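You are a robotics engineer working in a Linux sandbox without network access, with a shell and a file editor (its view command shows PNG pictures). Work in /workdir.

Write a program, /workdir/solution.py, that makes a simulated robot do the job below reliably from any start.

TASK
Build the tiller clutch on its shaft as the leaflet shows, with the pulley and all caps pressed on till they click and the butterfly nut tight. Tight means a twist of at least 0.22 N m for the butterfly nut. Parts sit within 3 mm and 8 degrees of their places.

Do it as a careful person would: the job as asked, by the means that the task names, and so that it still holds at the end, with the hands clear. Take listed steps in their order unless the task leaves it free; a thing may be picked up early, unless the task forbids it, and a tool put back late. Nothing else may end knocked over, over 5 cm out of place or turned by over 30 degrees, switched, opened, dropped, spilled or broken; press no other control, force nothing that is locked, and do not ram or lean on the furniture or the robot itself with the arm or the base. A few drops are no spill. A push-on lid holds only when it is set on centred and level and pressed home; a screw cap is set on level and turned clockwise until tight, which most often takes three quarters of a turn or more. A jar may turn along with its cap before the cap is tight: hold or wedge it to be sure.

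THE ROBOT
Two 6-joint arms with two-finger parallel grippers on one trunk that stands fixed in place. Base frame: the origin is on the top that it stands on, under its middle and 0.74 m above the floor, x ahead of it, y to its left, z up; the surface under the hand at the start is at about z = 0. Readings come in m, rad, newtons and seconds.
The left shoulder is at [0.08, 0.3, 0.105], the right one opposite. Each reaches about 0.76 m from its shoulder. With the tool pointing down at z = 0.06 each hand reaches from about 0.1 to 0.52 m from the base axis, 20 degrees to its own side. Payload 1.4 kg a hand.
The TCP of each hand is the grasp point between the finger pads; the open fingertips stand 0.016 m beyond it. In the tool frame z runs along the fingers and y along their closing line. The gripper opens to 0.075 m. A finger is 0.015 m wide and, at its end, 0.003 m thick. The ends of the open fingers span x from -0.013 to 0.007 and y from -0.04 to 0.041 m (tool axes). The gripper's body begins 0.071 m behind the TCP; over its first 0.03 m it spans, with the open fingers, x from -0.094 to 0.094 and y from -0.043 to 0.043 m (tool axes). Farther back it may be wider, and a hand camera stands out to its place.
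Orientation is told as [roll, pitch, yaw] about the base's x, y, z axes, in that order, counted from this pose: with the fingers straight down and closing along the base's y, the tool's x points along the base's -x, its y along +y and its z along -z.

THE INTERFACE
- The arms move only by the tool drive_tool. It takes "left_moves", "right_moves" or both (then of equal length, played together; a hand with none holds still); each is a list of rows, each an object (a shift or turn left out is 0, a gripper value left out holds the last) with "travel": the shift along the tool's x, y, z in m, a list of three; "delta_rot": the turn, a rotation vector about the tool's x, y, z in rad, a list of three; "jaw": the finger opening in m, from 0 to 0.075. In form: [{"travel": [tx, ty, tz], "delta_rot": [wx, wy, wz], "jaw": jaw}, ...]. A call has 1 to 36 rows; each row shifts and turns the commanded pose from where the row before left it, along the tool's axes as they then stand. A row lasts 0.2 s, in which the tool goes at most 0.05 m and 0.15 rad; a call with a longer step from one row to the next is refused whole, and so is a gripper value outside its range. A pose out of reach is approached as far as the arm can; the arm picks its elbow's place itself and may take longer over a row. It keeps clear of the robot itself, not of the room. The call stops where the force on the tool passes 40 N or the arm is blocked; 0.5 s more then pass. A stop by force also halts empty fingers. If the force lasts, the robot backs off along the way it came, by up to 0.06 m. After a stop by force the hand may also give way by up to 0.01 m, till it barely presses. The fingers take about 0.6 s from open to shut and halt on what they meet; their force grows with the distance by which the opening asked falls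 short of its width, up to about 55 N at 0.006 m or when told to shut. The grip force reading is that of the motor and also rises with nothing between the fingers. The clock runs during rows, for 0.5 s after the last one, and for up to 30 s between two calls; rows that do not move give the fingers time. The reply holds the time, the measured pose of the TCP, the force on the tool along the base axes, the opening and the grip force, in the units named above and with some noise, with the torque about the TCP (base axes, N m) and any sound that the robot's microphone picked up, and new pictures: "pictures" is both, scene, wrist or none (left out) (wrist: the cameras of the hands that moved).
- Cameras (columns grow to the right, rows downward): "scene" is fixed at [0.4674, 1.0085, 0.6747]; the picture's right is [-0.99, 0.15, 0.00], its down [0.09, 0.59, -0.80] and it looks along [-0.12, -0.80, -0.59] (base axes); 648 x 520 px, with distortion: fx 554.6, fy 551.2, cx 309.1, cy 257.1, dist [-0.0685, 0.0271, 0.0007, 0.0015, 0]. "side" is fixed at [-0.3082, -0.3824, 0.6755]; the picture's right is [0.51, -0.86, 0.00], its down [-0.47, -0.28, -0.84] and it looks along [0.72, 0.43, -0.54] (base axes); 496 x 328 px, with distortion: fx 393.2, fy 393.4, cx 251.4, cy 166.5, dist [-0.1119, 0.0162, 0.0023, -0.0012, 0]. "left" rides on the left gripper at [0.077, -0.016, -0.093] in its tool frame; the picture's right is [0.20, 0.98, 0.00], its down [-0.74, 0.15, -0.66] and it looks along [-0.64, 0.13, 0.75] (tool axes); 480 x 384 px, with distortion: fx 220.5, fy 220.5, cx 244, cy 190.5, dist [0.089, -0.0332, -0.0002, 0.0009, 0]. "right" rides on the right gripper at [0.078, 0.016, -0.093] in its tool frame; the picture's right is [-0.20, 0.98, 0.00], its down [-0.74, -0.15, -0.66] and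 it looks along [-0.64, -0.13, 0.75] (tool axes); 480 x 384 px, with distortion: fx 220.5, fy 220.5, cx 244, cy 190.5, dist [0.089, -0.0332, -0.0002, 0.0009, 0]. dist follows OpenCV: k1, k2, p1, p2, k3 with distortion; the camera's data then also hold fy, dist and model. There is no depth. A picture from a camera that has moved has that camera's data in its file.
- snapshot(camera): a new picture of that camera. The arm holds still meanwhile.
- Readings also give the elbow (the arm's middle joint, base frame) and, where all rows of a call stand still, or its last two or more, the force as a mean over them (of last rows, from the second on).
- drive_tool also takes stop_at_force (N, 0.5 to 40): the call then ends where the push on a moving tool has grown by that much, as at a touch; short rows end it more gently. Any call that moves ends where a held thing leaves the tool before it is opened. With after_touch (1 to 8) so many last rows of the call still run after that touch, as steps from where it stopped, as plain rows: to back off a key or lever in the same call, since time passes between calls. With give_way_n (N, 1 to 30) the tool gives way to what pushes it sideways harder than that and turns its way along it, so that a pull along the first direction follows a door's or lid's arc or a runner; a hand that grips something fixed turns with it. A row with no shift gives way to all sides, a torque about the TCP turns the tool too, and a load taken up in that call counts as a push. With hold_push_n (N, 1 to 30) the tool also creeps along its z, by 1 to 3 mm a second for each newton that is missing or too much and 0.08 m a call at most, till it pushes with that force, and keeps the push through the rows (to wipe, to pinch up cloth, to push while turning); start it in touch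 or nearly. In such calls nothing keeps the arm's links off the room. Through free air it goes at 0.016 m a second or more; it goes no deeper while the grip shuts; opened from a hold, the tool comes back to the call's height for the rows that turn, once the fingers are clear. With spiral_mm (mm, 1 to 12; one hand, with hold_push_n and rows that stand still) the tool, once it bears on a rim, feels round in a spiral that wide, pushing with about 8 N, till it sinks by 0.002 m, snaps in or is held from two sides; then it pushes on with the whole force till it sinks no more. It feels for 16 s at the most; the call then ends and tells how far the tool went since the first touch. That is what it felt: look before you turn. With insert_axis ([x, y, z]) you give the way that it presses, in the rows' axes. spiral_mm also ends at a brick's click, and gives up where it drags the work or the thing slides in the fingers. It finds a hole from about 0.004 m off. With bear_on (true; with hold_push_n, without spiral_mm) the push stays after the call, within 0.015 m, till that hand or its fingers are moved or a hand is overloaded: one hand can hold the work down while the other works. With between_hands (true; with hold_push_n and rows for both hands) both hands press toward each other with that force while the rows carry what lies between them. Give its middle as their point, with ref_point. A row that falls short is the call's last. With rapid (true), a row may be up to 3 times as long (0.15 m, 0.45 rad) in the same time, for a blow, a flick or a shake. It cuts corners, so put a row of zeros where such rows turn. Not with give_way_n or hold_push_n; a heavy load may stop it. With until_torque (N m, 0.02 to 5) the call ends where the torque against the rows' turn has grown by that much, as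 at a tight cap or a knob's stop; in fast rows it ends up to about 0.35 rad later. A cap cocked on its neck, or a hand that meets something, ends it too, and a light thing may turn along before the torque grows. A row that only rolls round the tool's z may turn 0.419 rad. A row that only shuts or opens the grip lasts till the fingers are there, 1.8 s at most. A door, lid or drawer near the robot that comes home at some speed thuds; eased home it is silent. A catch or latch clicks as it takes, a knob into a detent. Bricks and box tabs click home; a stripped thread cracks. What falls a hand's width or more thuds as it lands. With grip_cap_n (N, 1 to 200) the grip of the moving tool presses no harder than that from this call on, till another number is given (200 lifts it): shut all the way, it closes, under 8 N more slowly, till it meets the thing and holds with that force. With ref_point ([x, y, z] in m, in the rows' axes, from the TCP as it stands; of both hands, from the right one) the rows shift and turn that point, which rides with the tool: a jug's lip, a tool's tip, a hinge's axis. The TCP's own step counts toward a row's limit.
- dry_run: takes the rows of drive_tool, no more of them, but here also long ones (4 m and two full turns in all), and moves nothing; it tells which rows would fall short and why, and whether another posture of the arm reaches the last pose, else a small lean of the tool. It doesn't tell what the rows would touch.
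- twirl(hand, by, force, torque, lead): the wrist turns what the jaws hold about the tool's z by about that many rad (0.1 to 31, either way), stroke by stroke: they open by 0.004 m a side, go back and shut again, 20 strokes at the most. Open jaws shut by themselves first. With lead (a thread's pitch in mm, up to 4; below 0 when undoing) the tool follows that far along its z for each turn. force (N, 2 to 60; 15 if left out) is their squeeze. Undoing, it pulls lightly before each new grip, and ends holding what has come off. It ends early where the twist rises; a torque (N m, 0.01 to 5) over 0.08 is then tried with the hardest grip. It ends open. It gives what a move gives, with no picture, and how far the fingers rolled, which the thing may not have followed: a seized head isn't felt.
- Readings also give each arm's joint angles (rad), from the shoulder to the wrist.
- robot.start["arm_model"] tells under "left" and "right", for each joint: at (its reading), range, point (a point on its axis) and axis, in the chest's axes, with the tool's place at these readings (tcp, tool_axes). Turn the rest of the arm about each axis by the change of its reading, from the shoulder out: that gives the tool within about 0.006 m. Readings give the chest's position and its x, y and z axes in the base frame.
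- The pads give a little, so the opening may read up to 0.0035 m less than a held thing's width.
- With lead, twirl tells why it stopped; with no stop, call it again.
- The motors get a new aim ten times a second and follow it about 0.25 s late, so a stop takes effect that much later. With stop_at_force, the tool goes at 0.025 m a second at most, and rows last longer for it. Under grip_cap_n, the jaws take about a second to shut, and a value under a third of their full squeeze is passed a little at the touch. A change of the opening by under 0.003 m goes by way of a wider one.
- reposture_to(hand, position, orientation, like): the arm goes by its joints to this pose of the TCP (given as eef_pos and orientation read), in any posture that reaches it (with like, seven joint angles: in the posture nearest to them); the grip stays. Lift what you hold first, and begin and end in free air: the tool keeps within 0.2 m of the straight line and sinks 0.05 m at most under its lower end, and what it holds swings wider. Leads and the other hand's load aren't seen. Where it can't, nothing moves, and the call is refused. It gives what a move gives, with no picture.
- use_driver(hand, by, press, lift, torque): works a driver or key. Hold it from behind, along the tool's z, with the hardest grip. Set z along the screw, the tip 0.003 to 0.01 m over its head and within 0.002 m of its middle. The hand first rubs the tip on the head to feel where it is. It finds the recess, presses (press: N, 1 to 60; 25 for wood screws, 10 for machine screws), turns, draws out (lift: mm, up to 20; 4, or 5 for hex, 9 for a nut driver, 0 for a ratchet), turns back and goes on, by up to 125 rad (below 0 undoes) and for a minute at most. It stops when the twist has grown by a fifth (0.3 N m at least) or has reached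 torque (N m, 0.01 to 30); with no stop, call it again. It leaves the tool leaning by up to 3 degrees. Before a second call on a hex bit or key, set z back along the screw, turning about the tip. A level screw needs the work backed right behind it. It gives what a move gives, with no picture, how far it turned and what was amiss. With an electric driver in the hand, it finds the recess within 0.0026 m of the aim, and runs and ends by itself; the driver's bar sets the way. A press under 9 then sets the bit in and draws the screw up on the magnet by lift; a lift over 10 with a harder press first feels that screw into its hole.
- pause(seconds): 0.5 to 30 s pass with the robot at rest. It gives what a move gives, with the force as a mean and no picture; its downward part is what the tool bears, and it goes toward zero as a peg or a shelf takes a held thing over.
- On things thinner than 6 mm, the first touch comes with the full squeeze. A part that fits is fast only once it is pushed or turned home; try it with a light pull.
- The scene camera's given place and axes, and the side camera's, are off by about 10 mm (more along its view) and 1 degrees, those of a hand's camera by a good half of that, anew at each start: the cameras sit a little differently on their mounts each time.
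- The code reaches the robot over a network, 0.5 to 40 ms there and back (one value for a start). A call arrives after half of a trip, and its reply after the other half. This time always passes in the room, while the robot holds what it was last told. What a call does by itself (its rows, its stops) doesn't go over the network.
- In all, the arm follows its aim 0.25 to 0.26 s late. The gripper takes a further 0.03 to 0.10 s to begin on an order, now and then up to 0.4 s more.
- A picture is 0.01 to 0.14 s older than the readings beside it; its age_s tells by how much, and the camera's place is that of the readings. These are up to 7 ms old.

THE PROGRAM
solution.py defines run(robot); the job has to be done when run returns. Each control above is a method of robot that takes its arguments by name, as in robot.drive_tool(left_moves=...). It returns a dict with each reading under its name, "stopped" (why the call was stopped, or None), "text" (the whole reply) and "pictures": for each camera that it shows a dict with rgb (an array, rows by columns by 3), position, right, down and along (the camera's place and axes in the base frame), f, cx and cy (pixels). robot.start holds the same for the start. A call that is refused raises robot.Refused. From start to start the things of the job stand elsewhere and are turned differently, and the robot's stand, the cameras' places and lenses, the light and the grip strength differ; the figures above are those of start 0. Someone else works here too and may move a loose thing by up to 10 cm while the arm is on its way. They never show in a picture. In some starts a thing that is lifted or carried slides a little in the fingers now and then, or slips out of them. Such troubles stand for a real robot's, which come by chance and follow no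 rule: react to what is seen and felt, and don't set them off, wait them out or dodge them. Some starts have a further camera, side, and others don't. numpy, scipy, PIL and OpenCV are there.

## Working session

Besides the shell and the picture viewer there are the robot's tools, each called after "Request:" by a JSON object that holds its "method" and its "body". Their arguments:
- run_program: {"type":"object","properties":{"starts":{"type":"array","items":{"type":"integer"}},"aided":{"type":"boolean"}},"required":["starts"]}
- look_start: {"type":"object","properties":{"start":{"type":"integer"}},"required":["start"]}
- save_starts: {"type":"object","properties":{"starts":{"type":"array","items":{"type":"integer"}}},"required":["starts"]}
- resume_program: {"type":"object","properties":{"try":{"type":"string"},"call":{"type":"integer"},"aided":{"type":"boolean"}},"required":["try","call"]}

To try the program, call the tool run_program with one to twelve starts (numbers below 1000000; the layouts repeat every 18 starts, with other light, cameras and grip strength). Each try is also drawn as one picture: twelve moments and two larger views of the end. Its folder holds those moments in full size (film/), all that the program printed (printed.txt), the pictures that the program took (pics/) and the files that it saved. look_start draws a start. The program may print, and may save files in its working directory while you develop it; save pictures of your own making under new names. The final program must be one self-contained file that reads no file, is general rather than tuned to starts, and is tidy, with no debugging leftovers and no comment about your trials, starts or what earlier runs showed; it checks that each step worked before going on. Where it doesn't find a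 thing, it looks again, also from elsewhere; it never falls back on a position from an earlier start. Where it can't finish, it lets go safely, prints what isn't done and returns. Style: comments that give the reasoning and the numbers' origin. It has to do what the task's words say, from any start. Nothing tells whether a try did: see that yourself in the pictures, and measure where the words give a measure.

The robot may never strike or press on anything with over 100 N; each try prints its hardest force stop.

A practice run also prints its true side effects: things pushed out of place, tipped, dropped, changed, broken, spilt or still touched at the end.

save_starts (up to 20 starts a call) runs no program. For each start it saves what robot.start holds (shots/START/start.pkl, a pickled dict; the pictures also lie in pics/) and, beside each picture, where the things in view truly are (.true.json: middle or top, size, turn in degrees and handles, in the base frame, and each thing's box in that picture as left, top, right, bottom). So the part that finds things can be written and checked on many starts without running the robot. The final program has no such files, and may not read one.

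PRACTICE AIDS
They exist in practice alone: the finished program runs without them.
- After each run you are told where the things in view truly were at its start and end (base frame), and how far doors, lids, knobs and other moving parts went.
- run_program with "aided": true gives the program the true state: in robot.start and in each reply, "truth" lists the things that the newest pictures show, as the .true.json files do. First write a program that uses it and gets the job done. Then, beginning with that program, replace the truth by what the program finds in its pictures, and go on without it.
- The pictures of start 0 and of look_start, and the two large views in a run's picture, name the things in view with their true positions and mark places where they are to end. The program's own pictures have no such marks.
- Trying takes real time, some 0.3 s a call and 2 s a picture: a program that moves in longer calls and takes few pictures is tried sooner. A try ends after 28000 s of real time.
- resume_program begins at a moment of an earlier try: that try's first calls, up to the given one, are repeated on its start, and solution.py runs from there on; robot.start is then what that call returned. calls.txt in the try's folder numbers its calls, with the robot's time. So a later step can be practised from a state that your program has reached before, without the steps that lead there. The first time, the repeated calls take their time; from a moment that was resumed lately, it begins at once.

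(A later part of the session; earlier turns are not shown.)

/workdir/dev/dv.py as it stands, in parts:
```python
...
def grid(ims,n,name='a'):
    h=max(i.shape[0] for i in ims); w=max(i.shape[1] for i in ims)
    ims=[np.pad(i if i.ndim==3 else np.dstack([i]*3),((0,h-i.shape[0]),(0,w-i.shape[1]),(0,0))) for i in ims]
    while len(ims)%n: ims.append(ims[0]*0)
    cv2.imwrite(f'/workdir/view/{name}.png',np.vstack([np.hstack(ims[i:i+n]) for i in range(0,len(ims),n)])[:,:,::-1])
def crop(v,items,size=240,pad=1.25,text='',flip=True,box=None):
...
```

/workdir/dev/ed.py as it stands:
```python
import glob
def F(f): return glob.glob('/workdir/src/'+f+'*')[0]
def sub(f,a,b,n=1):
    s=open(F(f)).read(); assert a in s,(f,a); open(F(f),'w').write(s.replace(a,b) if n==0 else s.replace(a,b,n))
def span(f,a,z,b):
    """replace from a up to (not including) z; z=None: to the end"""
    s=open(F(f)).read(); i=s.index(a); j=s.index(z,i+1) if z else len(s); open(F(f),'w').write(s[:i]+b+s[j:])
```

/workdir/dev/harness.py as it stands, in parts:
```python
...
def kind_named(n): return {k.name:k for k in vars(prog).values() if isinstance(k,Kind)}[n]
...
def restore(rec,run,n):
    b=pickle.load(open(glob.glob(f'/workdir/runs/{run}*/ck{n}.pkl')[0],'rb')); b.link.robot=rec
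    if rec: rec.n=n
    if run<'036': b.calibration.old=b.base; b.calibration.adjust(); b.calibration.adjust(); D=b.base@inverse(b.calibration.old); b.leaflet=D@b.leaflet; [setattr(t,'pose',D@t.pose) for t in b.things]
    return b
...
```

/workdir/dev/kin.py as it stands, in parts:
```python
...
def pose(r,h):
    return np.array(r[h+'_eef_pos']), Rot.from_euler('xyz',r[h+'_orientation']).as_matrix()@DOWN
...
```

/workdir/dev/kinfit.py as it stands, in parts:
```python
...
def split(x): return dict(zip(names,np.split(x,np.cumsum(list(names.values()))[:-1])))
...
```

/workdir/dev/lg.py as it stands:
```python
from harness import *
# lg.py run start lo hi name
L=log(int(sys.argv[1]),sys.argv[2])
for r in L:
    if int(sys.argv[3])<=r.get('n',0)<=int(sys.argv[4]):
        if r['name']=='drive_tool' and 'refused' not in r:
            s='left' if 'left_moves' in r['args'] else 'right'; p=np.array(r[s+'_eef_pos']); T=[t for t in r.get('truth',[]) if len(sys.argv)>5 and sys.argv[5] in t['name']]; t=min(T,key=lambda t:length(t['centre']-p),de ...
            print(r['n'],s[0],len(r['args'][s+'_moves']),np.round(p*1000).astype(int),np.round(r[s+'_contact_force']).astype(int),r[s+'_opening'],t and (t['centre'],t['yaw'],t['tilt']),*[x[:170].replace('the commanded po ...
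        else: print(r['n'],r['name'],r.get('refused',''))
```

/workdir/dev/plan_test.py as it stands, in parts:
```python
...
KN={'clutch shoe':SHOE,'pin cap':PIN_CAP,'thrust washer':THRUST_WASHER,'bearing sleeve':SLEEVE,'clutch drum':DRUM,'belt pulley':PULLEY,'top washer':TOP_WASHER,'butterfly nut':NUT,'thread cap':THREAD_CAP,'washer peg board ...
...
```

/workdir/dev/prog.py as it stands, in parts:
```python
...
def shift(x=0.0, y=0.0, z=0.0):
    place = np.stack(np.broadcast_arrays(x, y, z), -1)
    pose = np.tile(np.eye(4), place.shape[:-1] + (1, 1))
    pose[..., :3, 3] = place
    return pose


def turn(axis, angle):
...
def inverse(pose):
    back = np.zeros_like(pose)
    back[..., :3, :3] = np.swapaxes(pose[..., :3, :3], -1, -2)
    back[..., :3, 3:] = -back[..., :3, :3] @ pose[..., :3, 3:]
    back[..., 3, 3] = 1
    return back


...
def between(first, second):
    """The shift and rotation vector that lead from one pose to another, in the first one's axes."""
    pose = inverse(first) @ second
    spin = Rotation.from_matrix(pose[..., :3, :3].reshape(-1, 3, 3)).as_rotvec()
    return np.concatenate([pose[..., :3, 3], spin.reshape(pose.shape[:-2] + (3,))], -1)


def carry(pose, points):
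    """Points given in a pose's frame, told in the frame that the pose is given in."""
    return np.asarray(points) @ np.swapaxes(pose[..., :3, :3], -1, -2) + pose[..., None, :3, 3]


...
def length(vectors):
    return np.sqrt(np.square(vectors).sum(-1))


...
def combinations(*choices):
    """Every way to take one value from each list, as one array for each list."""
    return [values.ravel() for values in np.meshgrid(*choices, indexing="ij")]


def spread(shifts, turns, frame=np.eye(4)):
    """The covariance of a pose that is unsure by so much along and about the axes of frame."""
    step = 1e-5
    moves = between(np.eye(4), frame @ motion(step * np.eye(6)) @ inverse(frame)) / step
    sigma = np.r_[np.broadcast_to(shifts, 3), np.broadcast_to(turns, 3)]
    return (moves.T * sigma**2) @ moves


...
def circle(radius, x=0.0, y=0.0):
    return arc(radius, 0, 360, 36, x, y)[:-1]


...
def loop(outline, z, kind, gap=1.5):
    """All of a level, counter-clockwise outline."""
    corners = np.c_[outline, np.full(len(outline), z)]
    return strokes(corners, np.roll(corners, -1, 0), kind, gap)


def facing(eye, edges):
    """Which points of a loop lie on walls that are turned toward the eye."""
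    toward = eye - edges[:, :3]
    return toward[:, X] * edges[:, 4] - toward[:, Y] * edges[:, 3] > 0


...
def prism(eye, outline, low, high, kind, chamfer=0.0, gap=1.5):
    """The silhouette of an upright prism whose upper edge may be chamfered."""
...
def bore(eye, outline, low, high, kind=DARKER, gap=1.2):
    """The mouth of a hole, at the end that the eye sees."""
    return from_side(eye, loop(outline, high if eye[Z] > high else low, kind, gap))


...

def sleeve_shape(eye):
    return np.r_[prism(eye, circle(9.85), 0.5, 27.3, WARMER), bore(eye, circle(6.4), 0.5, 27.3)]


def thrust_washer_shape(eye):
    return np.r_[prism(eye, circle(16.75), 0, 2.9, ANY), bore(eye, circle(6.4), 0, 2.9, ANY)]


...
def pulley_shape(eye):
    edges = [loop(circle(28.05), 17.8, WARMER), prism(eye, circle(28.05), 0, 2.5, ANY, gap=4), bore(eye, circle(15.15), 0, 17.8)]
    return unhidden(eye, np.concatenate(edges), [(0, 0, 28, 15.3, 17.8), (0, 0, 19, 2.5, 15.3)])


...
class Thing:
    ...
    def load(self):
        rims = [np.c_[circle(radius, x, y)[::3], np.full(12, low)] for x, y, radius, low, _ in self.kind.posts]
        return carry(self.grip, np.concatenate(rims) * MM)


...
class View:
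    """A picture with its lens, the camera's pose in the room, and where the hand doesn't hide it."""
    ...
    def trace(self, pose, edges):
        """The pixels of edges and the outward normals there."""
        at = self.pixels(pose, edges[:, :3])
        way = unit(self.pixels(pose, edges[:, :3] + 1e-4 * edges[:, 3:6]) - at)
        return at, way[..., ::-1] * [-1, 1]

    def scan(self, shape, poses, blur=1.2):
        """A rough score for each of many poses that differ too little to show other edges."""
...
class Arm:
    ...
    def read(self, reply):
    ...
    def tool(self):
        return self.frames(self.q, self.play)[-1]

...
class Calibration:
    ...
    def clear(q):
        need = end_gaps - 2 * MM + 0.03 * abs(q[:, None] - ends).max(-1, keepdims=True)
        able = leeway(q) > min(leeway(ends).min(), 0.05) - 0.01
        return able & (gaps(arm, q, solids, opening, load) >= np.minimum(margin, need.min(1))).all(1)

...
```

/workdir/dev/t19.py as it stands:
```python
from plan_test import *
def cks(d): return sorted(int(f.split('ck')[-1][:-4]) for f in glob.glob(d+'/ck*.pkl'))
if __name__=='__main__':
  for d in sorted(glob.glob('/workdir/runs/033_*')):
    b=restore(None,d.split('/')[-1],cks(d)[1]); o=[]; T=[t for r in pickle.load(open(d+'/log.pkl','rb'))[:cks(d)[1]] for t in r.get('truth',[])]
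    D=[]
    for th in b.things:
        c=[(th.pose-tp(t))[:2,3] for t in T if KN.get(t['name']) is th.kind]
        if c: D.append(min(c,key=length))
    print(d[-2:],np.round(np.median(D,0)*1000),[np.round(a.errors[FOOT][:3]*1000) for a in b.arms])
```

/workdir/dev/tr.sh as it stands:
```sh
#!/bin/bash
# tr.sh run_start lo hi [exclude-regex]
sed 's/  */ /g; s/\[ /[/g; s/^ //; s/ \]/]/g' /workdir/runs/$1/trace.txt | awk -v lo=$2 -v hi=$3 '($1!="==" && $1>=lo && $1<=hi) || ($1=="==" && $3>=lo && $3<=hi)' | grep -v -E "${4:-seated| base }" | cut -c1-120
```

```bash
cd /workdir/dev && cat > t32.py <<'E'
from t19 import *
import sys
for d in sorted(glob.glob(f'/workdir/runs/{sys.argv[1]}_*')):
    for l in open(d+'/trace.txt'):
        if ' plan ' in l: k=' '.join(l.split()[2:4])
        if ' grip ' in l:
            x=np.array(l.split('[')[1].split(']')[0].split(),float); sc=float(l.split(']')[1].split()[0]); tl=l.split()[-1]
            if abs(x[:3]).max()>2.2 or abs(x[3:]).max()>2.5 or sc<.45 or (tl[1:].isdigit() and int(tl[1:])>2): print(d[-2:],k,' '.join(l.split()))
E
python3 t32.py 033
```

```text
54 bearing sleeve 286 grip [ 1.3 0. -1.1 0.1 -4.4 0.1] 0.84 T[483 333 53] y-53 t1
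54 bearing sleeve 289 grip [-0.1 0. 0. 0.1 0. 0.1] 0.78 T[393 174 147] y-73 t5
54 drum left 334 grip [ 0.7 -1. -1.5 -0.1 0.1 0.2] 0.74 T[282 38 58] y44 t3
56 drum right 222 grip [-1.3 -0.4 -1.2 -0.2 0.2 0. ] 0.74 T[ 578 -271 50] y120 t3
56 top washer 271 grip [ 0. -1.8 -0.5 4.7 0.7 0. ] 0.56 T[362 20 61] y-51 t2
56 top washer 274 grip [ 0.2 -1. -0.4 -0.3 -0.1 0. ] 0.62 T[ 392 -175 138] y-46 t5
56 thread cap 387 grip [ 4. -0.9 -1.6 0.9 4.5 0. ] 0.79 T[ 655 -390 37] y101 t2
56 thread cap 390 grip [-1.3 0.4 0.9 -0.6 -3.9 0. ] 0.94 T[ 389 -171 147] y120 t5
57 bearing sleeve 283 grip [ 0.8 1.2 -0.1 3.1 -1.8 -0. ] 0.85 T[166 -33 58] y-103 t0
57 bearing sleeve 286 grip [ 0.1 0.1 -0.1 0.2 0. -0. ] 0.8 T[ 354 -199 151] y-149 t3
57 drum right 313 grip [ 0.5 -0.5 -0.9 -0.4 0.2 0.1] 0.73 T[ 316 -362 61] y142 t3
57 top washer 364 grip [ 0.8 -0.8 -1.1 -0.8 -0.4 -0. ] 0.62 T[ 354 -201 135] y-98 t4
59 bearing sleeve 204 grip [ 2.2 -0.8 -0.8 -0.6 -3.2 -0.1] 0.73 T[ 387 -360 55] y19 t1
59 bearing sleeve 207 grip [ 0.4 -0.1 -0.8 0. 1.7 -0.1] 0.64 T[ 355 -200 151] y46 t3
59 top washer 276 grip [-0.1 -1. -0.4 4.3 -0.2 0. ] 0.52 T[ 468 -128 60] y-77 t3
59 top washer 279 grip [ 0.1 -1. -0.4 0. -0.2 0. ] 0.62 T[ 354 -200 139] y-72 t5
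60 shoe left 127 grip [ 1.5 -0.4 -2.8 -0. -5.8 -0.3] 0.66 T[211 254 49] y-55 t1
60 shoe left 130 grip [ 1. 1.1 0.6 -0.5 4.8 -2.7] 0.49 T[278 32 81] y-149 t6
60 bearing sleeve 234 grip [-0. -0.1 0.3 -2.7 0.1 -0. ] 0.74 T[304 52 151] y88 t0
60 top washer 302 grip [-0.4 -2.3 -1.1 4.2 -0.5 0. ] 0.49 T[439 198 63] y-92 t3
60 top washer 305 grip [-0.1 -0.9 -0.5 1.1 -0.1 -0. ] 0.61 T[302 51 138] y-97 t5
60 butterfly nut 323 grip [ 3.7 -1. 0.4 -2.1 -6.3 -0.6] 0.63 T[ 325 -154 62] y-45 t1
60 butterfly nut 326 grip [ 2. -0.4 0.8 -0.4 -0.6 0.2] 0.57 T[307 48 145] y-29 t6
61 shoe right 76 grip [-1.3 -0.3 -2.7 0.1 -1.6 -0.1] 0.73 T[455 -57 43] y-167 t1
61 pin cap 184 grip [ 2.7 2.4 -1. -1.1 1.5 0. ] 0.81 T[410 28 40] y-104 t1
61 pulley right 279 grip [ 4.5 -0.1 -0.2 0.3 0.4 0. ] 0.52 T[ 692 -285 40] y57 t2
61 top washer 302 grip [ 0.2 -0.2 -0.6 2.7 -0.4 0. ] 0.54 T[302 33 63] y-32 t1
61 top washer 305 grip [-0.1 -1.4 -0.8 1.5 -0.1 -0. ] 0.47 T[ 392 -175 136] y-28 t3
63 shoe right 112 grip [-1.7 -0.3 2.5 0.1 1.2 -0.3] 0.73 T[445 166 50] y20 t0
63 top washer 290 grip [ 0.2 -1.3 -0.2 3.8 0.6 0. ] 0.58 T[290 -6 65] y-43 t1
63 top washer 293 grip [-0.1 0. 0.1 0.8 -0.2 -0. ] 0.66 T[ 390 -174 137] y-59 t4
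66 thrust washer 173 grip [ 2.5 -0.9 -0.4 0.3 0.3 0. ] 0.84 T[237 185 67] y7 t0
66 drum left 220 grip [ 1.5 -0.4 -0.7 0.2 0.2 -0.3] 0.77 T[560 160 60] y106 t3
66 butterfly nut 292 grip [ 3. -1. -1.4 -0.4 -0.6 -1.4] 0.6 T[497 -68 55] y120 t0
69 bearing sleeve 316 grip [-1. 3.4 -1.2 4. 1.2 -0.1] 0.36 T[449 7 136] y-91 t6
69 bearing sleeve 394 grip [-0.1 0.1 0. 0.1 0.2 0. ] 0.72 T[448 10 150] y-83 t3
69 drum left 569 grip [-0.9 0.3 0.8 0. 0.8 -0.2] 0.56 T[223 6 57] y-75 t3
69 drum left 601 grip [-0.3 0.5 0.6 0.6 0.5 -0.2] 0.61 T[272 20 58] y-66 t3
69 pulley right 629 grip [ 3.3 0.8 -0.8 0.3 -0.3 0. ] 0.81 T[ 695 -190 48] y75 t1
69 butterfly nut 680 grip [-2.9 -0.9 0.8 -1.6 4.7 1.9] 0.59 T[ 449 -160 50] y5 t1
69 butterfly nut 683 grip [-0.9 -0.4 0.5 0.5 0.3 2. ] 0.59 T[453 6 139] y18 t5
69 butterfly nut 757 grip [-2.5 -0.8 -0.2 -0.5 1. 0.4] 0.68 T[148 45 53] y58 t0
```

```bash
cd /workdir/dev && cat > slips.py <<'E'
from t19 import *
import sys
for d in sorted(glob.glob(f'/workdir/runs/{sys.argv[1]}_*')):
    if not cks(d): continue
    b=restore(None,d.split('/')[-1],cks(d)[0]); L=pickle.load(open(d+'/log.pkl','rb')); prev={}; t0={}
    for r in L:
        if r['name']!='drive_tool' or 'refused' in r: continue
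        for a in b.arms:
            a.read(r); rows=r['args'].get(a.side+'_moves')
            if not rows: continue
            if rows[-1]['jaw']>0 or 'until_torque' in r['args']: prev.pop(a.side,0); continue
            T=[t for t in r.get('truth',[]) if t['name'] in KN and 'board' not in t['name'] and (a.side not in prev or t['name']==prev[a.side][0])]
            if not T: continue
            t=min(T,key=lambda t:length(t['centre']-(a.tool@shift(z=.012))[:3,3])); p=carry(inverse(a.tool),[np.add(t['centre'],[-.003,0,0])])[0]*1000
            if a.side in prev:
                if length(p-prev[a.side][1])>3.5 or abs(t['tilt']-prev[a.side][2])>5: print(d[-2:],r['n'],t['name'],prev[a.side][1].round(),p.round(),'tilt',prev[a.side][2],t['tilt'],a.opening,'t',round(prev[a.side][3]-t0[a.side],1),round(r['clock']-t0[a.side],1),np.round(t['centre'],3),(r['stopped'] or '')[:50])
            else: t0[a.side]=r['clock']
            prev[a.side]=(t['name'],p,t['tilt'],r['clock'])
E
python3 slips.py 033; ../dev/tr.sh 033_start69 306 325
```

```text
54 211 thrust washer [ 9. -2. 19.] [27. -1. 50.] tilt 0 0 0.0 t 0.0 1.5 [0.64 0.33 0.02] 
54 212 thrust washer [27. -1. 50.] [31. -1. 53.] tilt 0 0 0.0 t 1.5 2.9 [0.64 0.33 0.02] 
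56 67 clutch shoe [ 2.  1. 16.] [-1.  1. 15.] tilt 0 1 0.0633 t 1.5 9.2 [ 0.42 -0.17  0.09] 
60 108 clutch shoe [-6.  0. 13.] [ 2.  1. 61.] tilt 0 0 0.0 t 0.0 2.1 [0.21 0.26 0.01] 
63 77 clutch shoe [11.  1. 14.] [ 8.  1. 12.] tilt 1 1 0.0634 t 1.5 5.7 [ 0.39 -0.2   0.09] 
63 131 pin cap [ 0. -1. 13.] [-1.  3. 14.] tilt 1 0 0.0129 t 1.6 6.2 [ 0.39 -0.14  0.09] 
66 153 pin cap [-3. -1. 14.] [-3.  1. 11.] tilt 1 0 0.0129 t 1.5 8.5 [0.37 0.07 0.09] 
67 130 clutch shoe [ 8.  8. 12.] [5. 7. 8.] tilt 1 2 0.022 t 5.4 6.7 [0.14 0.08 0.05] 
67 131 clutch shoe [5. 7. 8.] [ 7.  8. 12.] tilt 2 2 0.022 t 6.7 9.0 [0.14 0.08 0.05] 
67 134 clutch shoe [ 7.  6. 11.] [6. 6. 8.] tilt 0 1 0.022 t 12.3 14.1 [0.18 0.07 0.03] 
69 314 bearing sleeve [ 4. -1. 16.] [10. -1. 26.] tilt 1 6 0.0184 t 1.5 4.6 [0.45 0.01 0.15] 
69 556 clutch drum [ 7. -1. 21.] [ 8. -1. 26.] tilt 9 1 0.0288 t 4.8 9.2 [0.22 0.01 0.05] 
69 570 clutch drum [10.  0. 24.] [ 113. -113.  135.] tilt 3 0 0.0 t 1.5 3.7 [0.28 0.01 0.03] stopped in row 9 (left hand): the held thing left 
69 571 clutch drum [ 113. -113.  135.] [ 116. -115.  137.] tilt 0 0 0.0 t 3.7 4.9 [0.28 0.01 0.03] 
306 plan bearing sleeve left 3.0 0.4 [0.22 0.] 
308 confirm [-0. -0. -0. -0. 0. 6.7] 1.0 T[226 -3 14] y-106 t0
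311 closed [-1.1 0. 0.3] 0.0187 T[226 -3 14] y-106 t0
313 grip [0.3 -0.4 0.2 2.3 1.3 0.] 0.74 T[224 1 56] y-106 t1
316 grip [-1. 3.4 -1.2 4. 1.2 -0.1] 0.36 T[449 7 136] y-91 t6
322 fed [-1.4 1.2 39.8] [1.6 -1.1 2.9] T[450 5 110] y-91 t8
325 fed [-1.5 0.5 38.7] [0.3 -0.1 4.5] T[450 5 110] y-91 t8
```

```bash
cd /workdir/dev && cat > t33.py <<'E'
from t19 import *
from ds import dataset
import collections, copy as cp
W=collections.defaultdict(list); G=[]
for d in sorted(glob.glob('/workdir/runs/033_*')):
    s=int(d[-2:]); N={n[0]:n for n in pickle.load(open(d+'/notes.pkl','rb')) if n[1]=='grip'}; L={r.get('n'):r for r in log(33,s)}
    for n,x in N.items():
        r=L[n-1]; W[x[2]].append(r[x[9]+'_contact_force'][2])
        v=View(L[n]['pictures'][x[9]],x[7]); v.clear=np.unpackbits(x[10]).reshape(v.clear.shape); v.colours=None
        T=[t for t in L[n].get('truth',[]) if KN.get(t['name']) and KN[t['name']].name==x[2]]; t=min(T,key=lambda t:length(t['centre']-x[8][:3,3]),default=None)
        G.append((s,n,x[2],v,x[3],x[8],t))
pickle.dump(G,open('grips.pkl','wb'))
for k,w in W.items(): print(k,len(w),np.round(np.mean(w),2),np.round(np.std(w),2))
E
python3 t33.py
```

```text
shoe 73 -1.23 0.92
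pin cap 58 -0.22 0.81
thrust washer 18 -0.26 1.01
bearing sleeve 24 -0.57 1.21
drum 19 -3.53 1.22
pulley 18 -0.49 0.97
top washer 18 -0.18 0.95
butterfly nut 22 -0.35 0.83
thread cap 14 -0.21 1.24
```

```bash
cd /workdir/dev && python3 - <<'E'
from ed import *
span('25','def sleeve_shape','def thrust_washer_shape','''def sleeve_shape(eye):
    rim = loop(circle(9.5), 27.4, BRIGHTER)
    return np.r_[prism(eye, circle(9.7), 0.8, 27.4, WARMER), rim[facing(eye, rim)], bore(eye, circle(6.3), 0.8, 27.4)]


''')
sub('25','loop(circle(28.05), 17.8, WARMER), prism(eye, circle(28.05), 0, 2.5, ANY, gap=4), bore(eye, circle(15.15), 0, 17.8)','loop(circle(28.2), 17.4, WARMER), prism(eye, circle(28.05), 0.8, 2, ANY, gap=4), bore(eye, circle(15.15), 0, 17.4)')
sub('25','(0, 0, 28, 15.3, 17.8)','(0, 0, 28, 15.3, 17.4)')
E
cat > t34.py <<'E'
from t19 import *
G=pickle.load(open('grips.pkl','rb'))
def col(v):
    if v.colours is None: v.colours=cv2.GaussianBlur(np.float32(v.rgb),(0,0),.6)@OPPONENT.T
    return v
def fits(view,kind,guess,tool,shape):
    level=inverse(guess)@tool@shift(z=.01)@turn(Y,np.arctan2(-tool[Z,X],-tool[Z,Z])); out=[]
    for reach,drop,tilt in ((5,2,0),(9,18,.3)):
        x,z,t=combinations(np.arange(-reach,reach+.1)*MM,np.arange(-2,drop+.1)*MM,np.arange(-tilt,tilt+.01,.1))
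        poses=guess@level@shift(x,0,z)@turn(Y,t)@inverse(level)
        out.append(view.fit(shape,guess,spread([reach*MM/2,.4*MM,drop*MM/2],[.005,.005+tilt/2,.015],level),(3,2,2),poses[view.scan(shape,poses).argmax()]))
    return out,level
if __name__=='__main__':
  ims=[]; R=[]
  for s,n,kn,v,g,tool,t in G:
    k=kind_named(kn); (a,b),level=fits(col(v),k,g,tool,k.shape if k is NUT else k.outline)
    da,db=(between(g@level,f.pose@level)*K6 for f in (a,b)); R.append((kn,a.score/k.par,b.score-a.score,*da[:3]))
    if b.score-a.score>.06 or a.score/k.par<.72 or (k is NUT and s in(60,69,66)):
        print(s,n,kn,da.round(1),round(a.score,2),db.round(1),round(b.score,2),t and t['tilt']); ims.append(crop(v,[(k.shape,a.pose),(k.shape,b.pose)],190,1.6,text=f'{s} {n}'))
  grid(ims[:28],7)
  for k in KN.values():
    M=np.array([r[1:] for r in R if r[0]==k.name])
    if len(M): print(k.name,M.mean(0),M.std(0))
E
time python3 t34.py
```

```text
54 289 bearing sleeve [ 0.7 -0.1 -0.6 -0.   0.1  0. ] 0.68 [ 0.  -0.1 -0.1 -0.1  2.4 -0. ] 0.74 5
56 110 pin cap [ 5.1  0.6  1.5 -0.   0.  -0. ] 0.3 [ 1.1 -0.  10.3  0.  -1.   0. ] 0.48 0
56 271 top washer [-2.1  0.   0.8 -0.   0.1 -0. ] 0.42 [-1.8 -0.2  0.3 -0.   5.7  0. ] 0.55 2
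56 274 top washer [-1.   0.   0.4 -0.  -0.  -0. ] 0.61 [-0.5  0.   1.2 -0.1 -4.6 -0. ] 0.77 5
56 390 thread cap [ 2.8  0.3 -0.9 -0.  -0.1 -0.1] 0.81 [ 2.   0.  -0.2 -0.  -6.  -0. ] 0.95 5
57 283 bearing sleeve [-0.8 -0.1  0.6  0.  -0.3  0. ] 0.68 [ 0.5  0.1 -0.4 -0.  -3.2 -0. ] 0.78 0
57 383 butterfly nut [ 2.8  0.9  0.6  0.1 -0.   0.1] 0.34 [ 1.   0.   8.1  0.  -4.4  0.2] 0.38 1
58 64 shoe [-0.2 -0.1  0.3  0.   0.   0.3] 0.47 [-0.2 -0.1  0.2  0.   0.3  0.4] 0.47 2
59 276 top washer [-1.4 -0.   0.9  0.   0.1  0. ] 0.46 [-0.8 -0.  -0.2 -0.   5.7  0. ] 0.53 3
60 130 shoe [-2.   0.2 -0.  -0.1  0.2  3.5] 0.57 [-2.2  0.1 -0.7 -0.1  4.7  3.8] 0.7 6
60 302 top washer [-3.7  0.3  2.   0.   0.2  0. ] 0.39 [-4.2  0.2  2.7  0.1  4.1  0. ] 0.52 3
60 305 top washer [ 3.  -0.2 -1.4  0.  -0.3  0. ] 0.57 [ 0.8  0.1  0.7  0.1 -4.1 -0. ] 0.7 5
60 323 butterfly nut [ 0.8 -0.2  1.5  0.   0.2  0.1] 0.64 [ 0.9 -0.1  1.5 -0.   0.9  0.3] 0.65 1
60 326 butterfly nut [ 1.3 -0.2 -0.6 -0.   0.  -0.5] 0.54 [-0.5 -0.1  0.8 -0.  -5.3 -0.1] 0.57 6
60 382 butterfly nut [-0.4 -0.1  0.1 -0.1  0.  -0.1] 0.6 [-0.9  0.2  0.6  0.   3.5  0.5] 0.61 0
60 385 butterfly nut [-0.2  0.1  0.1  0.1  0.1 -0.1] 0.65 [ 0.5  0.  -0.4  0.   0.5 -0.1] 0.65 1
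61 184 pin cap [-3.7  0.1  1.  -0.   0.   0. ] 0.76 [-5.5 -0.1  2.2 -0.   2.9 -0. ] 0.88 1
61 231 bearing sleeve [ 0.1 -0.2  0.3 -0.   0.1  0. ] 0.58 [-2.3 -0.4  1.6  0.   3.6  0.1] 0.64 1
61 305 top washer [-1.4  0.1  1.   0.   0.1 -0. ] 0.5 [-4.1 -0.1  3.4  0.1 -0.8 -0. ] 0.51 3
63 156 pin cap [ 0.1  0.  -0.1 -0.  -0.  -0. ] 0.53 [-7.3  0.2  9.9 -0.   0.4 -0. ] 0.35 0
63 290 top washer [-1.9  0.1  1.1  0.   0.1 -0. ] 0.5 [-2.4 -0.1  0.8  0.   4.  -0. ] 0.57 1
63 293 top washer [-2.2 -0.2  1.1  0.   0.2  0. ] 0.62 [-0.9 -0.1 -0.1  0.   3.   0. ] 0.7 4
66 155 pin cap [ 6.2  0.2 -0.2 -0.   0.  -0. ] 0.44 [-2.8 -0.2 17.6  0.  -9.2  0. ] 0.4 0
66 292 butterfly nut [-2.2  0.2  0.9  0.  -0.1  1. ] 0.52 [-6.8 -0.2  3.4  0.  -1.3  0.7] 0.55 0
66 295 butterfly nut [-0.8  0.1  0.5  0.1  0.1 -0.2] 0.45 [-3.4  0.   1.8  0.   0.4  0.2] 0.44 1
69 162 pin cap [ 5.9 -0.1  1.9  0.   0.   0. ] 0.18 [-6.4 -0.  18.2  0.  11.1  0. ] 0.33 0
69 313 bearing sleeve [ 1.4 -0.2 -1.9  0.1  0.2 -0. ] 0.68 [-0.7  0.1 -0.3  0.2  2.8 -0.1] 0.74 1
69 316 bearing sleeve [ 4.5 -0.   1.4 -0.1 -0.   0. ] 0.37 [-1.   0.2 10.3 -0.1 25.9  0. ] 0.53 6
69 680 butterfly nut [-0.3 -0.   0.7  0.   0.1 -0.6] 0.58 [ 0.8 -0.1  0.   0.   3.  -1.3] 0.59 1
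69 683 butterfly nut [ 1.   0.2 -0.3 -0.  -0.1 -0. ] 0.61 [-0.8  0.2  0.8  0.  -4.1  1.3] 0.7 5
69 757 butterfly nut [-1.7 -0.1 -0.1 -0.  -0.1 -0.1] 0.63 [-4.7  0.2  1.6 -0.  -2.  -0.4] 0.65 0
69 760 butterfly nut [-0.4 -0.   0.4  0.  -0.1 -0.6] 0.7 [-1.3  0.1  0.9  0.  -0.6 -0.4] 0.69 2
71 133 pin cap [ 6.3 -0.2  0.9  0.   0.   0. ] 0.48 [-10.6  -0.1  14.3   0.   -2.7   0. ] 0.51 1
shoe [ 0.94  0.   -0.29 -0.07  0.2 ] [0.09 0.03 0.65 0.37 0.67]
pin cap [ 0.98 -0.12  0.2   0.    0.22] [0.18 0.23 1.73 0.15 0.59]
thrust washer [ 1.12 -0.   -0.34 -0.03  0.28] [0.12 0.02 0.77 0.14 0.51]
bearing sleeve [ 0.94  0.    0.47 -0.04 -0.12] [0.11 0.07 1.16 0.16 0.97]
drum [ 1.03 -0.   -0.21 -0.03  0.32] [0.08 0.   0.69 0.08 0.69]
pulley [ 1.05 -0.04 -1.91 -0.07  0.45] [0.08 0.1  1.8  0.2  0.7 ]
top washer [ 0.85  0.01 -0.67  0.03  0.4 ] [0.16 0.1  1.57 0.13 0.74]
butterfly nut [0.89 0.   0.02 0.06 0.29] [0.12 0.04 1.03 0.25 0.45]
thread cap [ 1.09 -0.09 -0.11 -0.01 -0.07] [0.05 0.2  0.91 0.15 0.42]
real	0m11.249s
user	0m10.148s
sys	0m1.668s
```

View /workdir/view/a.png

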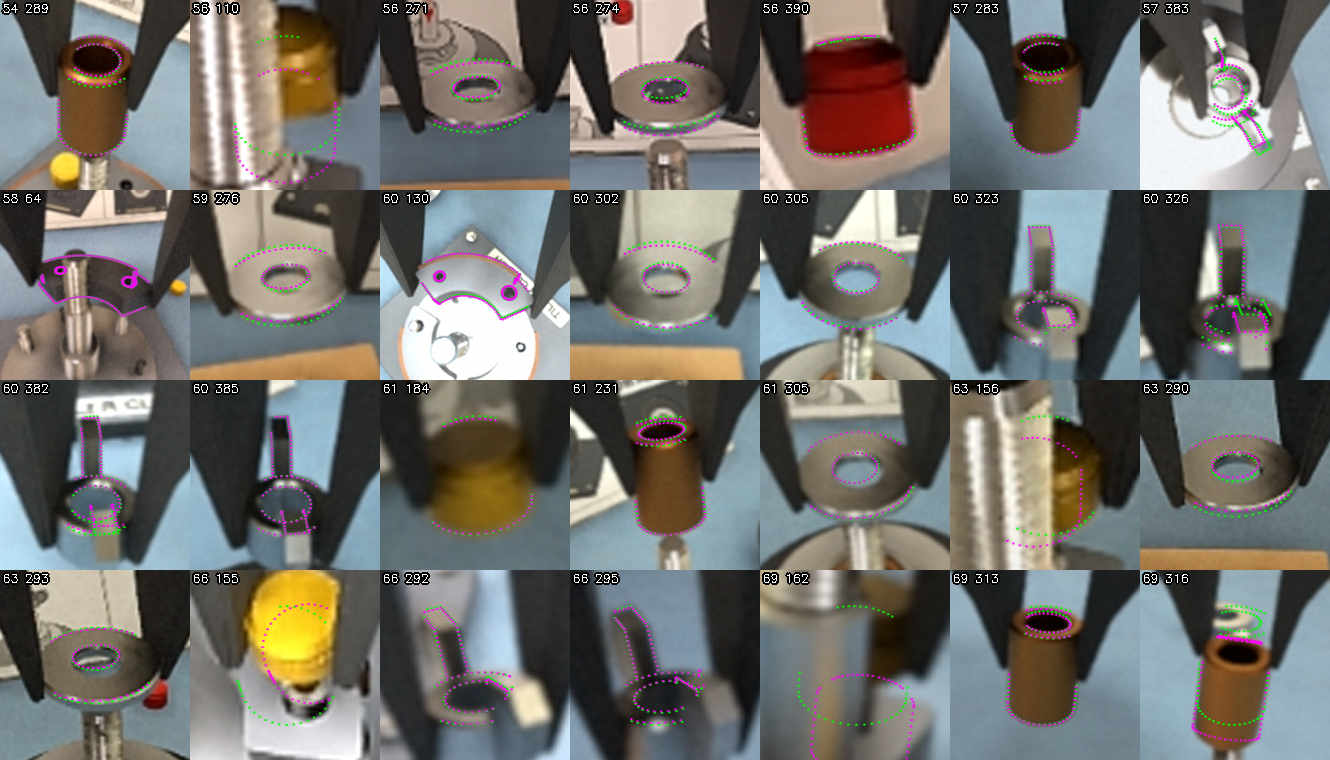

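```bash
cd /workdir/dev && cat > t35.py <<'E'
from t34 import *
O=pickle.load(open('loose.pkl','rb'))
def wash(p,eye): return np.r_[prism(eye, circle(p[0]), 1.5-p[1], 1.5+p[1], ANY,p[3]), bore(eye, circle(p[2]), 1.5-p[4], 1.5+p[4], ANY)]
for k,p in ((TOP_WASHER,[13.8,1.45,5.4,0,1.45]),(THRUST_WASHER,[16.75,1.45,6.4,0,1.45])):
    g=[x for x in G if x[2]==k.name and x[4][2,3]<.09]; o=sorted([x for x in O if x[2]==k.name and x[5]>.5],key=lambda x:x[3])[:12]; p=np.array(p,float)
    F=lambda p:[col(x[3]).fit(partial(wash,p),x[4],spread([.003,.003,.001],[.003,.003,0]),(4,3,2,2)) for x in g]+[col(x[7]).fit(partial(wash,p),x[6],spread([.003,.003,.001],[.003,.003,0]),(3,2,2)) for x in o]
    sc=lambda p:np.array([f.score for f in F(p)])
    best=sc(p).mean(); print(k.name,best)
    for st in (.4,.2,.1):
        for rep in range(3):
          for i in range(len(p)):
            for sg in (1,-1):
                n=p.copy(); n[i]+=sg*st; s=sc(n).mean()
                if s>best+.001: best,p=s,n; break
    print(p,best,sc(p)); print(np.array([(f.pose-x[4])[:3,3]@x[5][:3,:3]*1000 for f,x in zip(F(p),g)]).T)
E
time python3 t35.py; grep -h -A12 '"top washer"' ../shots/0/pics/000_scene.true.json | tr -d ' \n' | cut -c1-200
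```

```text
top washer 0.6482822472066821
[13.6   1.45  5.6   0.1   1.45] 0.695028905550112 [0.67 0.42 0.62 0.46 0.42 0.56 0.54 0.79 0.77 0.77 0.73 0.77 0.77 0.87 0.77 0.79 0.86 0.74 0.75 0.78 0.75]
[[ 0.23 -2.3   0.3  -1.22 -3.24  0.3  -1.68 -0.   -0.89]
 [-0.19 -0.05  0.35 -0.11  0.45  0.14 -0.17 -0.13  0.03]
 [-0.2   1.96 -0.27  1.54  2.69  0.54  1.75 -0.03  0.06]]
thrust washer 0.7344294791939608
[16.55  1.45  6.5  -0.1   1.45] 0.7496729206473838 [0.74 0.84 0.83 0.7  0.59 0.7  0.79 0.87 0.8  0.74 0.7  0.65 0.63 0.7  0.8  0.77 0.74 0.68 0.73 0.79 0.95]
[[ 0.73  0.37 -0.11  0.67 -0.34  0.41  0.15 -2.2   0.1 ]
 [-0.4  -0.1   0.01 -0.01 -0.35 -0.03 -0.01 -0.05  0.09]
 [ 0.05 -0.2   1.9  -0.23  0.43  0.25 -0.5   1.31  0.27]]
{"time_s":0.0,"things":[{"name":"clutchshoe","centre":[0.228,0.119,0.007],"size":[0.029,0.064,0.013],"yaw":10.0,"tilt":0,"foot_top_z":[0.0,0.013],"box":[348,238,367,261]},{"name":"clutchshoe","centre"
real	0m13.602s
user	0m13.106s
sys	0m0.637s
```

```bash
cd /workdir/dev && sed -i 's/^def wash.*/def wash(p,eye): return np.r_[prism(eye, circle(p[0]), 0, 2.9, ANY,gap=4), loop(circle(p[1]),2.9,ANY), bore(eye, circle(p[2]), 0,2.9, ANY)]/; s/\[13.8,1.45,5.4,0,1.45\]/[13.8,13.6,5.5]/; s/\[16.75,1.45,6.4,0,1.45\]/[16.7,16.5,6.5]/' t35.py && python3 t35.py
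```

```text
top washer 0.6709282195488796
[13.5 13.5  5.6] 0.6931883431729092 [0.71 0.57 0.64 0.52 0.49 0.65 0.7  0.82 0.77 0.7  0.67 0.7  0.73 0.75 0.73 0.77 0.88 0.61 0.69 0.75 0.68]
[[-0.26  0.36  0.51  0.98 -0.06  0.05  0.18  0.04 -0.35]
 [-0.15  0.23  0.48  0.15 -0.41  0.07  0.2  -0.17 -0.14]
 [ 0.25 -0.25 -0.58 -0.7  -0.09  0.75 -0.49 -0.16 -0.66]]
thrust washer 0.6795327510146288
[16.6 16.7  6.4] 0.6968603623339731 [0.66 0.76 0.68 0.71 0.51 0.67 0.77 0.81 0.77 0.68 0.66 0.57 0.62 0.64 0.69 0.75 0.67 0.66 0.72 0.7  0.94]
[[ 0.96  0.6   0.49  1.5   1.66  1.8  -0.39 -1.52  1.05]
 [-0.35 -0.06  0.22  0.2  -0.84  0.15 -0.   -0.13  0.18]
 [-0.32 -0.48  1.22 -1.24 -2.06 -1.4   0.08  0.48 -0.91]]
```

```bash
cd /workdir/dev && ../dev/tr.sh 033_start54 202 212; python3 lg.py 33 54 205 211 thrust; for d in ../runs/033_*; do awk -v d=${d: -2} '/ plan /{p=$0} / closed /{s=$0; gsub(/[][]/," ",s); split(s,a," "); if (a[3]^2+a[4]^2+a[5]^2>7) print d, p, "|", $0}' $d/trace.txt | sed 's/  */ /g' | cut -c1-130; done
```

```text
202 verify [-0.3 -0.2 1.5 0. -0. 0.1] 0.73 T[369 197 63] y98 t0
== ck 202 thrust washer 347
202 plan thrust washer left 4.2 0.6 [0.64 0.33] 
204 confirm [-1.9 1. -0. 0. 0. 0.] 0.98 T[640 325 23] y-156 t0
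210 closed [-7.4 -0.1 -5.5] 0.0 T[640 325 23] y-156 t0
211 ! the thrust washer isn't in the fingers as it should be
212 ! search [0.47 0.1] ['thrust washer']
205 l 7 [635 326  55] [2 1 0] 0.05 ([0.64, 0.325, 0.023], -156.0, 0)
206 l 2 [635 325  56] [3 0 1] 0.05 ([0.64, 0.325, 0.023], -156.0, 0)
207 l 2 [634 327  55] [ 1 -1  0] 0.05 ([0.64, 0.325, 0.023], -156.0, 0)
208 l 2 [634 324  58] [2 0 0] 0.05 ([0.64, 0.325, 0.023], -156.0, 0)
209 l 5 [637 326  47] [ 0 -1  1] 0.05 ([0.64, 0.325, 0.023], -156.0, 0)
210 l 3 [638 326  48] [-1  0  1] 0.0 ([0.64, 0.325, 0.023], -156.0, 0)
211 l 5 [634 325  84] [-2  0  0] 0.0 ([0.64, 0.325, 0.023], -156.0, 0)
54 133 plan pin cap left 2.4 0.2 [ 0.39 -0.01] | 141 closed [-1.8 -1.2 -3.2] 0.0122 T[396 -11 5] y57 t0
54 202 plan thrust washer left 4.2 0.6 [0.64 0.33] | 210 closed [-7.4 -0.1 -5.5] 0.0 T[640 325 23] y-156 t0
54 377 plan top washer left 3.6 0.4 [0.59 0.3 ] | 382 closed [1.9 0. 2.7] 0.0264 T[589 301 23] y-156 t1
54 497 plan thread cap left 2.9 0.2 [ 0.17 -0.08] | 505 closed [-2.6 -0.7 -1.8] 0.0139 T[169 -78 7] y132 t1
56 377 plan thread cap right 4.5 0.7 [ 0.67 -0.38] | 385 closed [-2.7 0.4 -1.6] 0.0139 T[ 658 -390 7] y101 t1
60 314 plan butterfly nut left 2.9 0.3 [ 0.33 -0.14] | 321 closed [ 3. -0.4 2.1] 0.0166 T[ 324 -153 11] y-45 t0
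61 244 plan drum right 2.8 0.3 [ 0.54 -0.26] | 252 closed [-3.8 0.4 -4. ] 0.0289 T[ 533 -254 25] y-44 t0
61 270 plan pulley right 5.6 0.8 [ 0.7 -0.29] | 277 closed [-2.3 0.4 -2.3] 0.0547 T[ 697 -284 9] y57 t0
66 210 plan drum left 3.0 0.4 [0.55 0.16] | 218 closed [ 2.2 -0.3 1.9] 0.0297 T[567 158 25] y106 t0
66 283 plan butterfly nut right 3.4 0.4 [ 0.48 -0.07] | 290 closed [ 0.1 -2.9 0.8] 0.0165 T[500 -66 11] y120 t0
69 546 plan drum left 3.8 0.6 [0.61 0.11] | 552 closed [3.3 0.5 2. ] 0.029 T[613 109 25] y-36 t0
69 618 plan pulley right 6.1 0.8 [ 0.69 -0.19] | 627 closed [-4.4 -0.7 -1.7] 0.0547 T[ 698 -189 9] y75 t1
```

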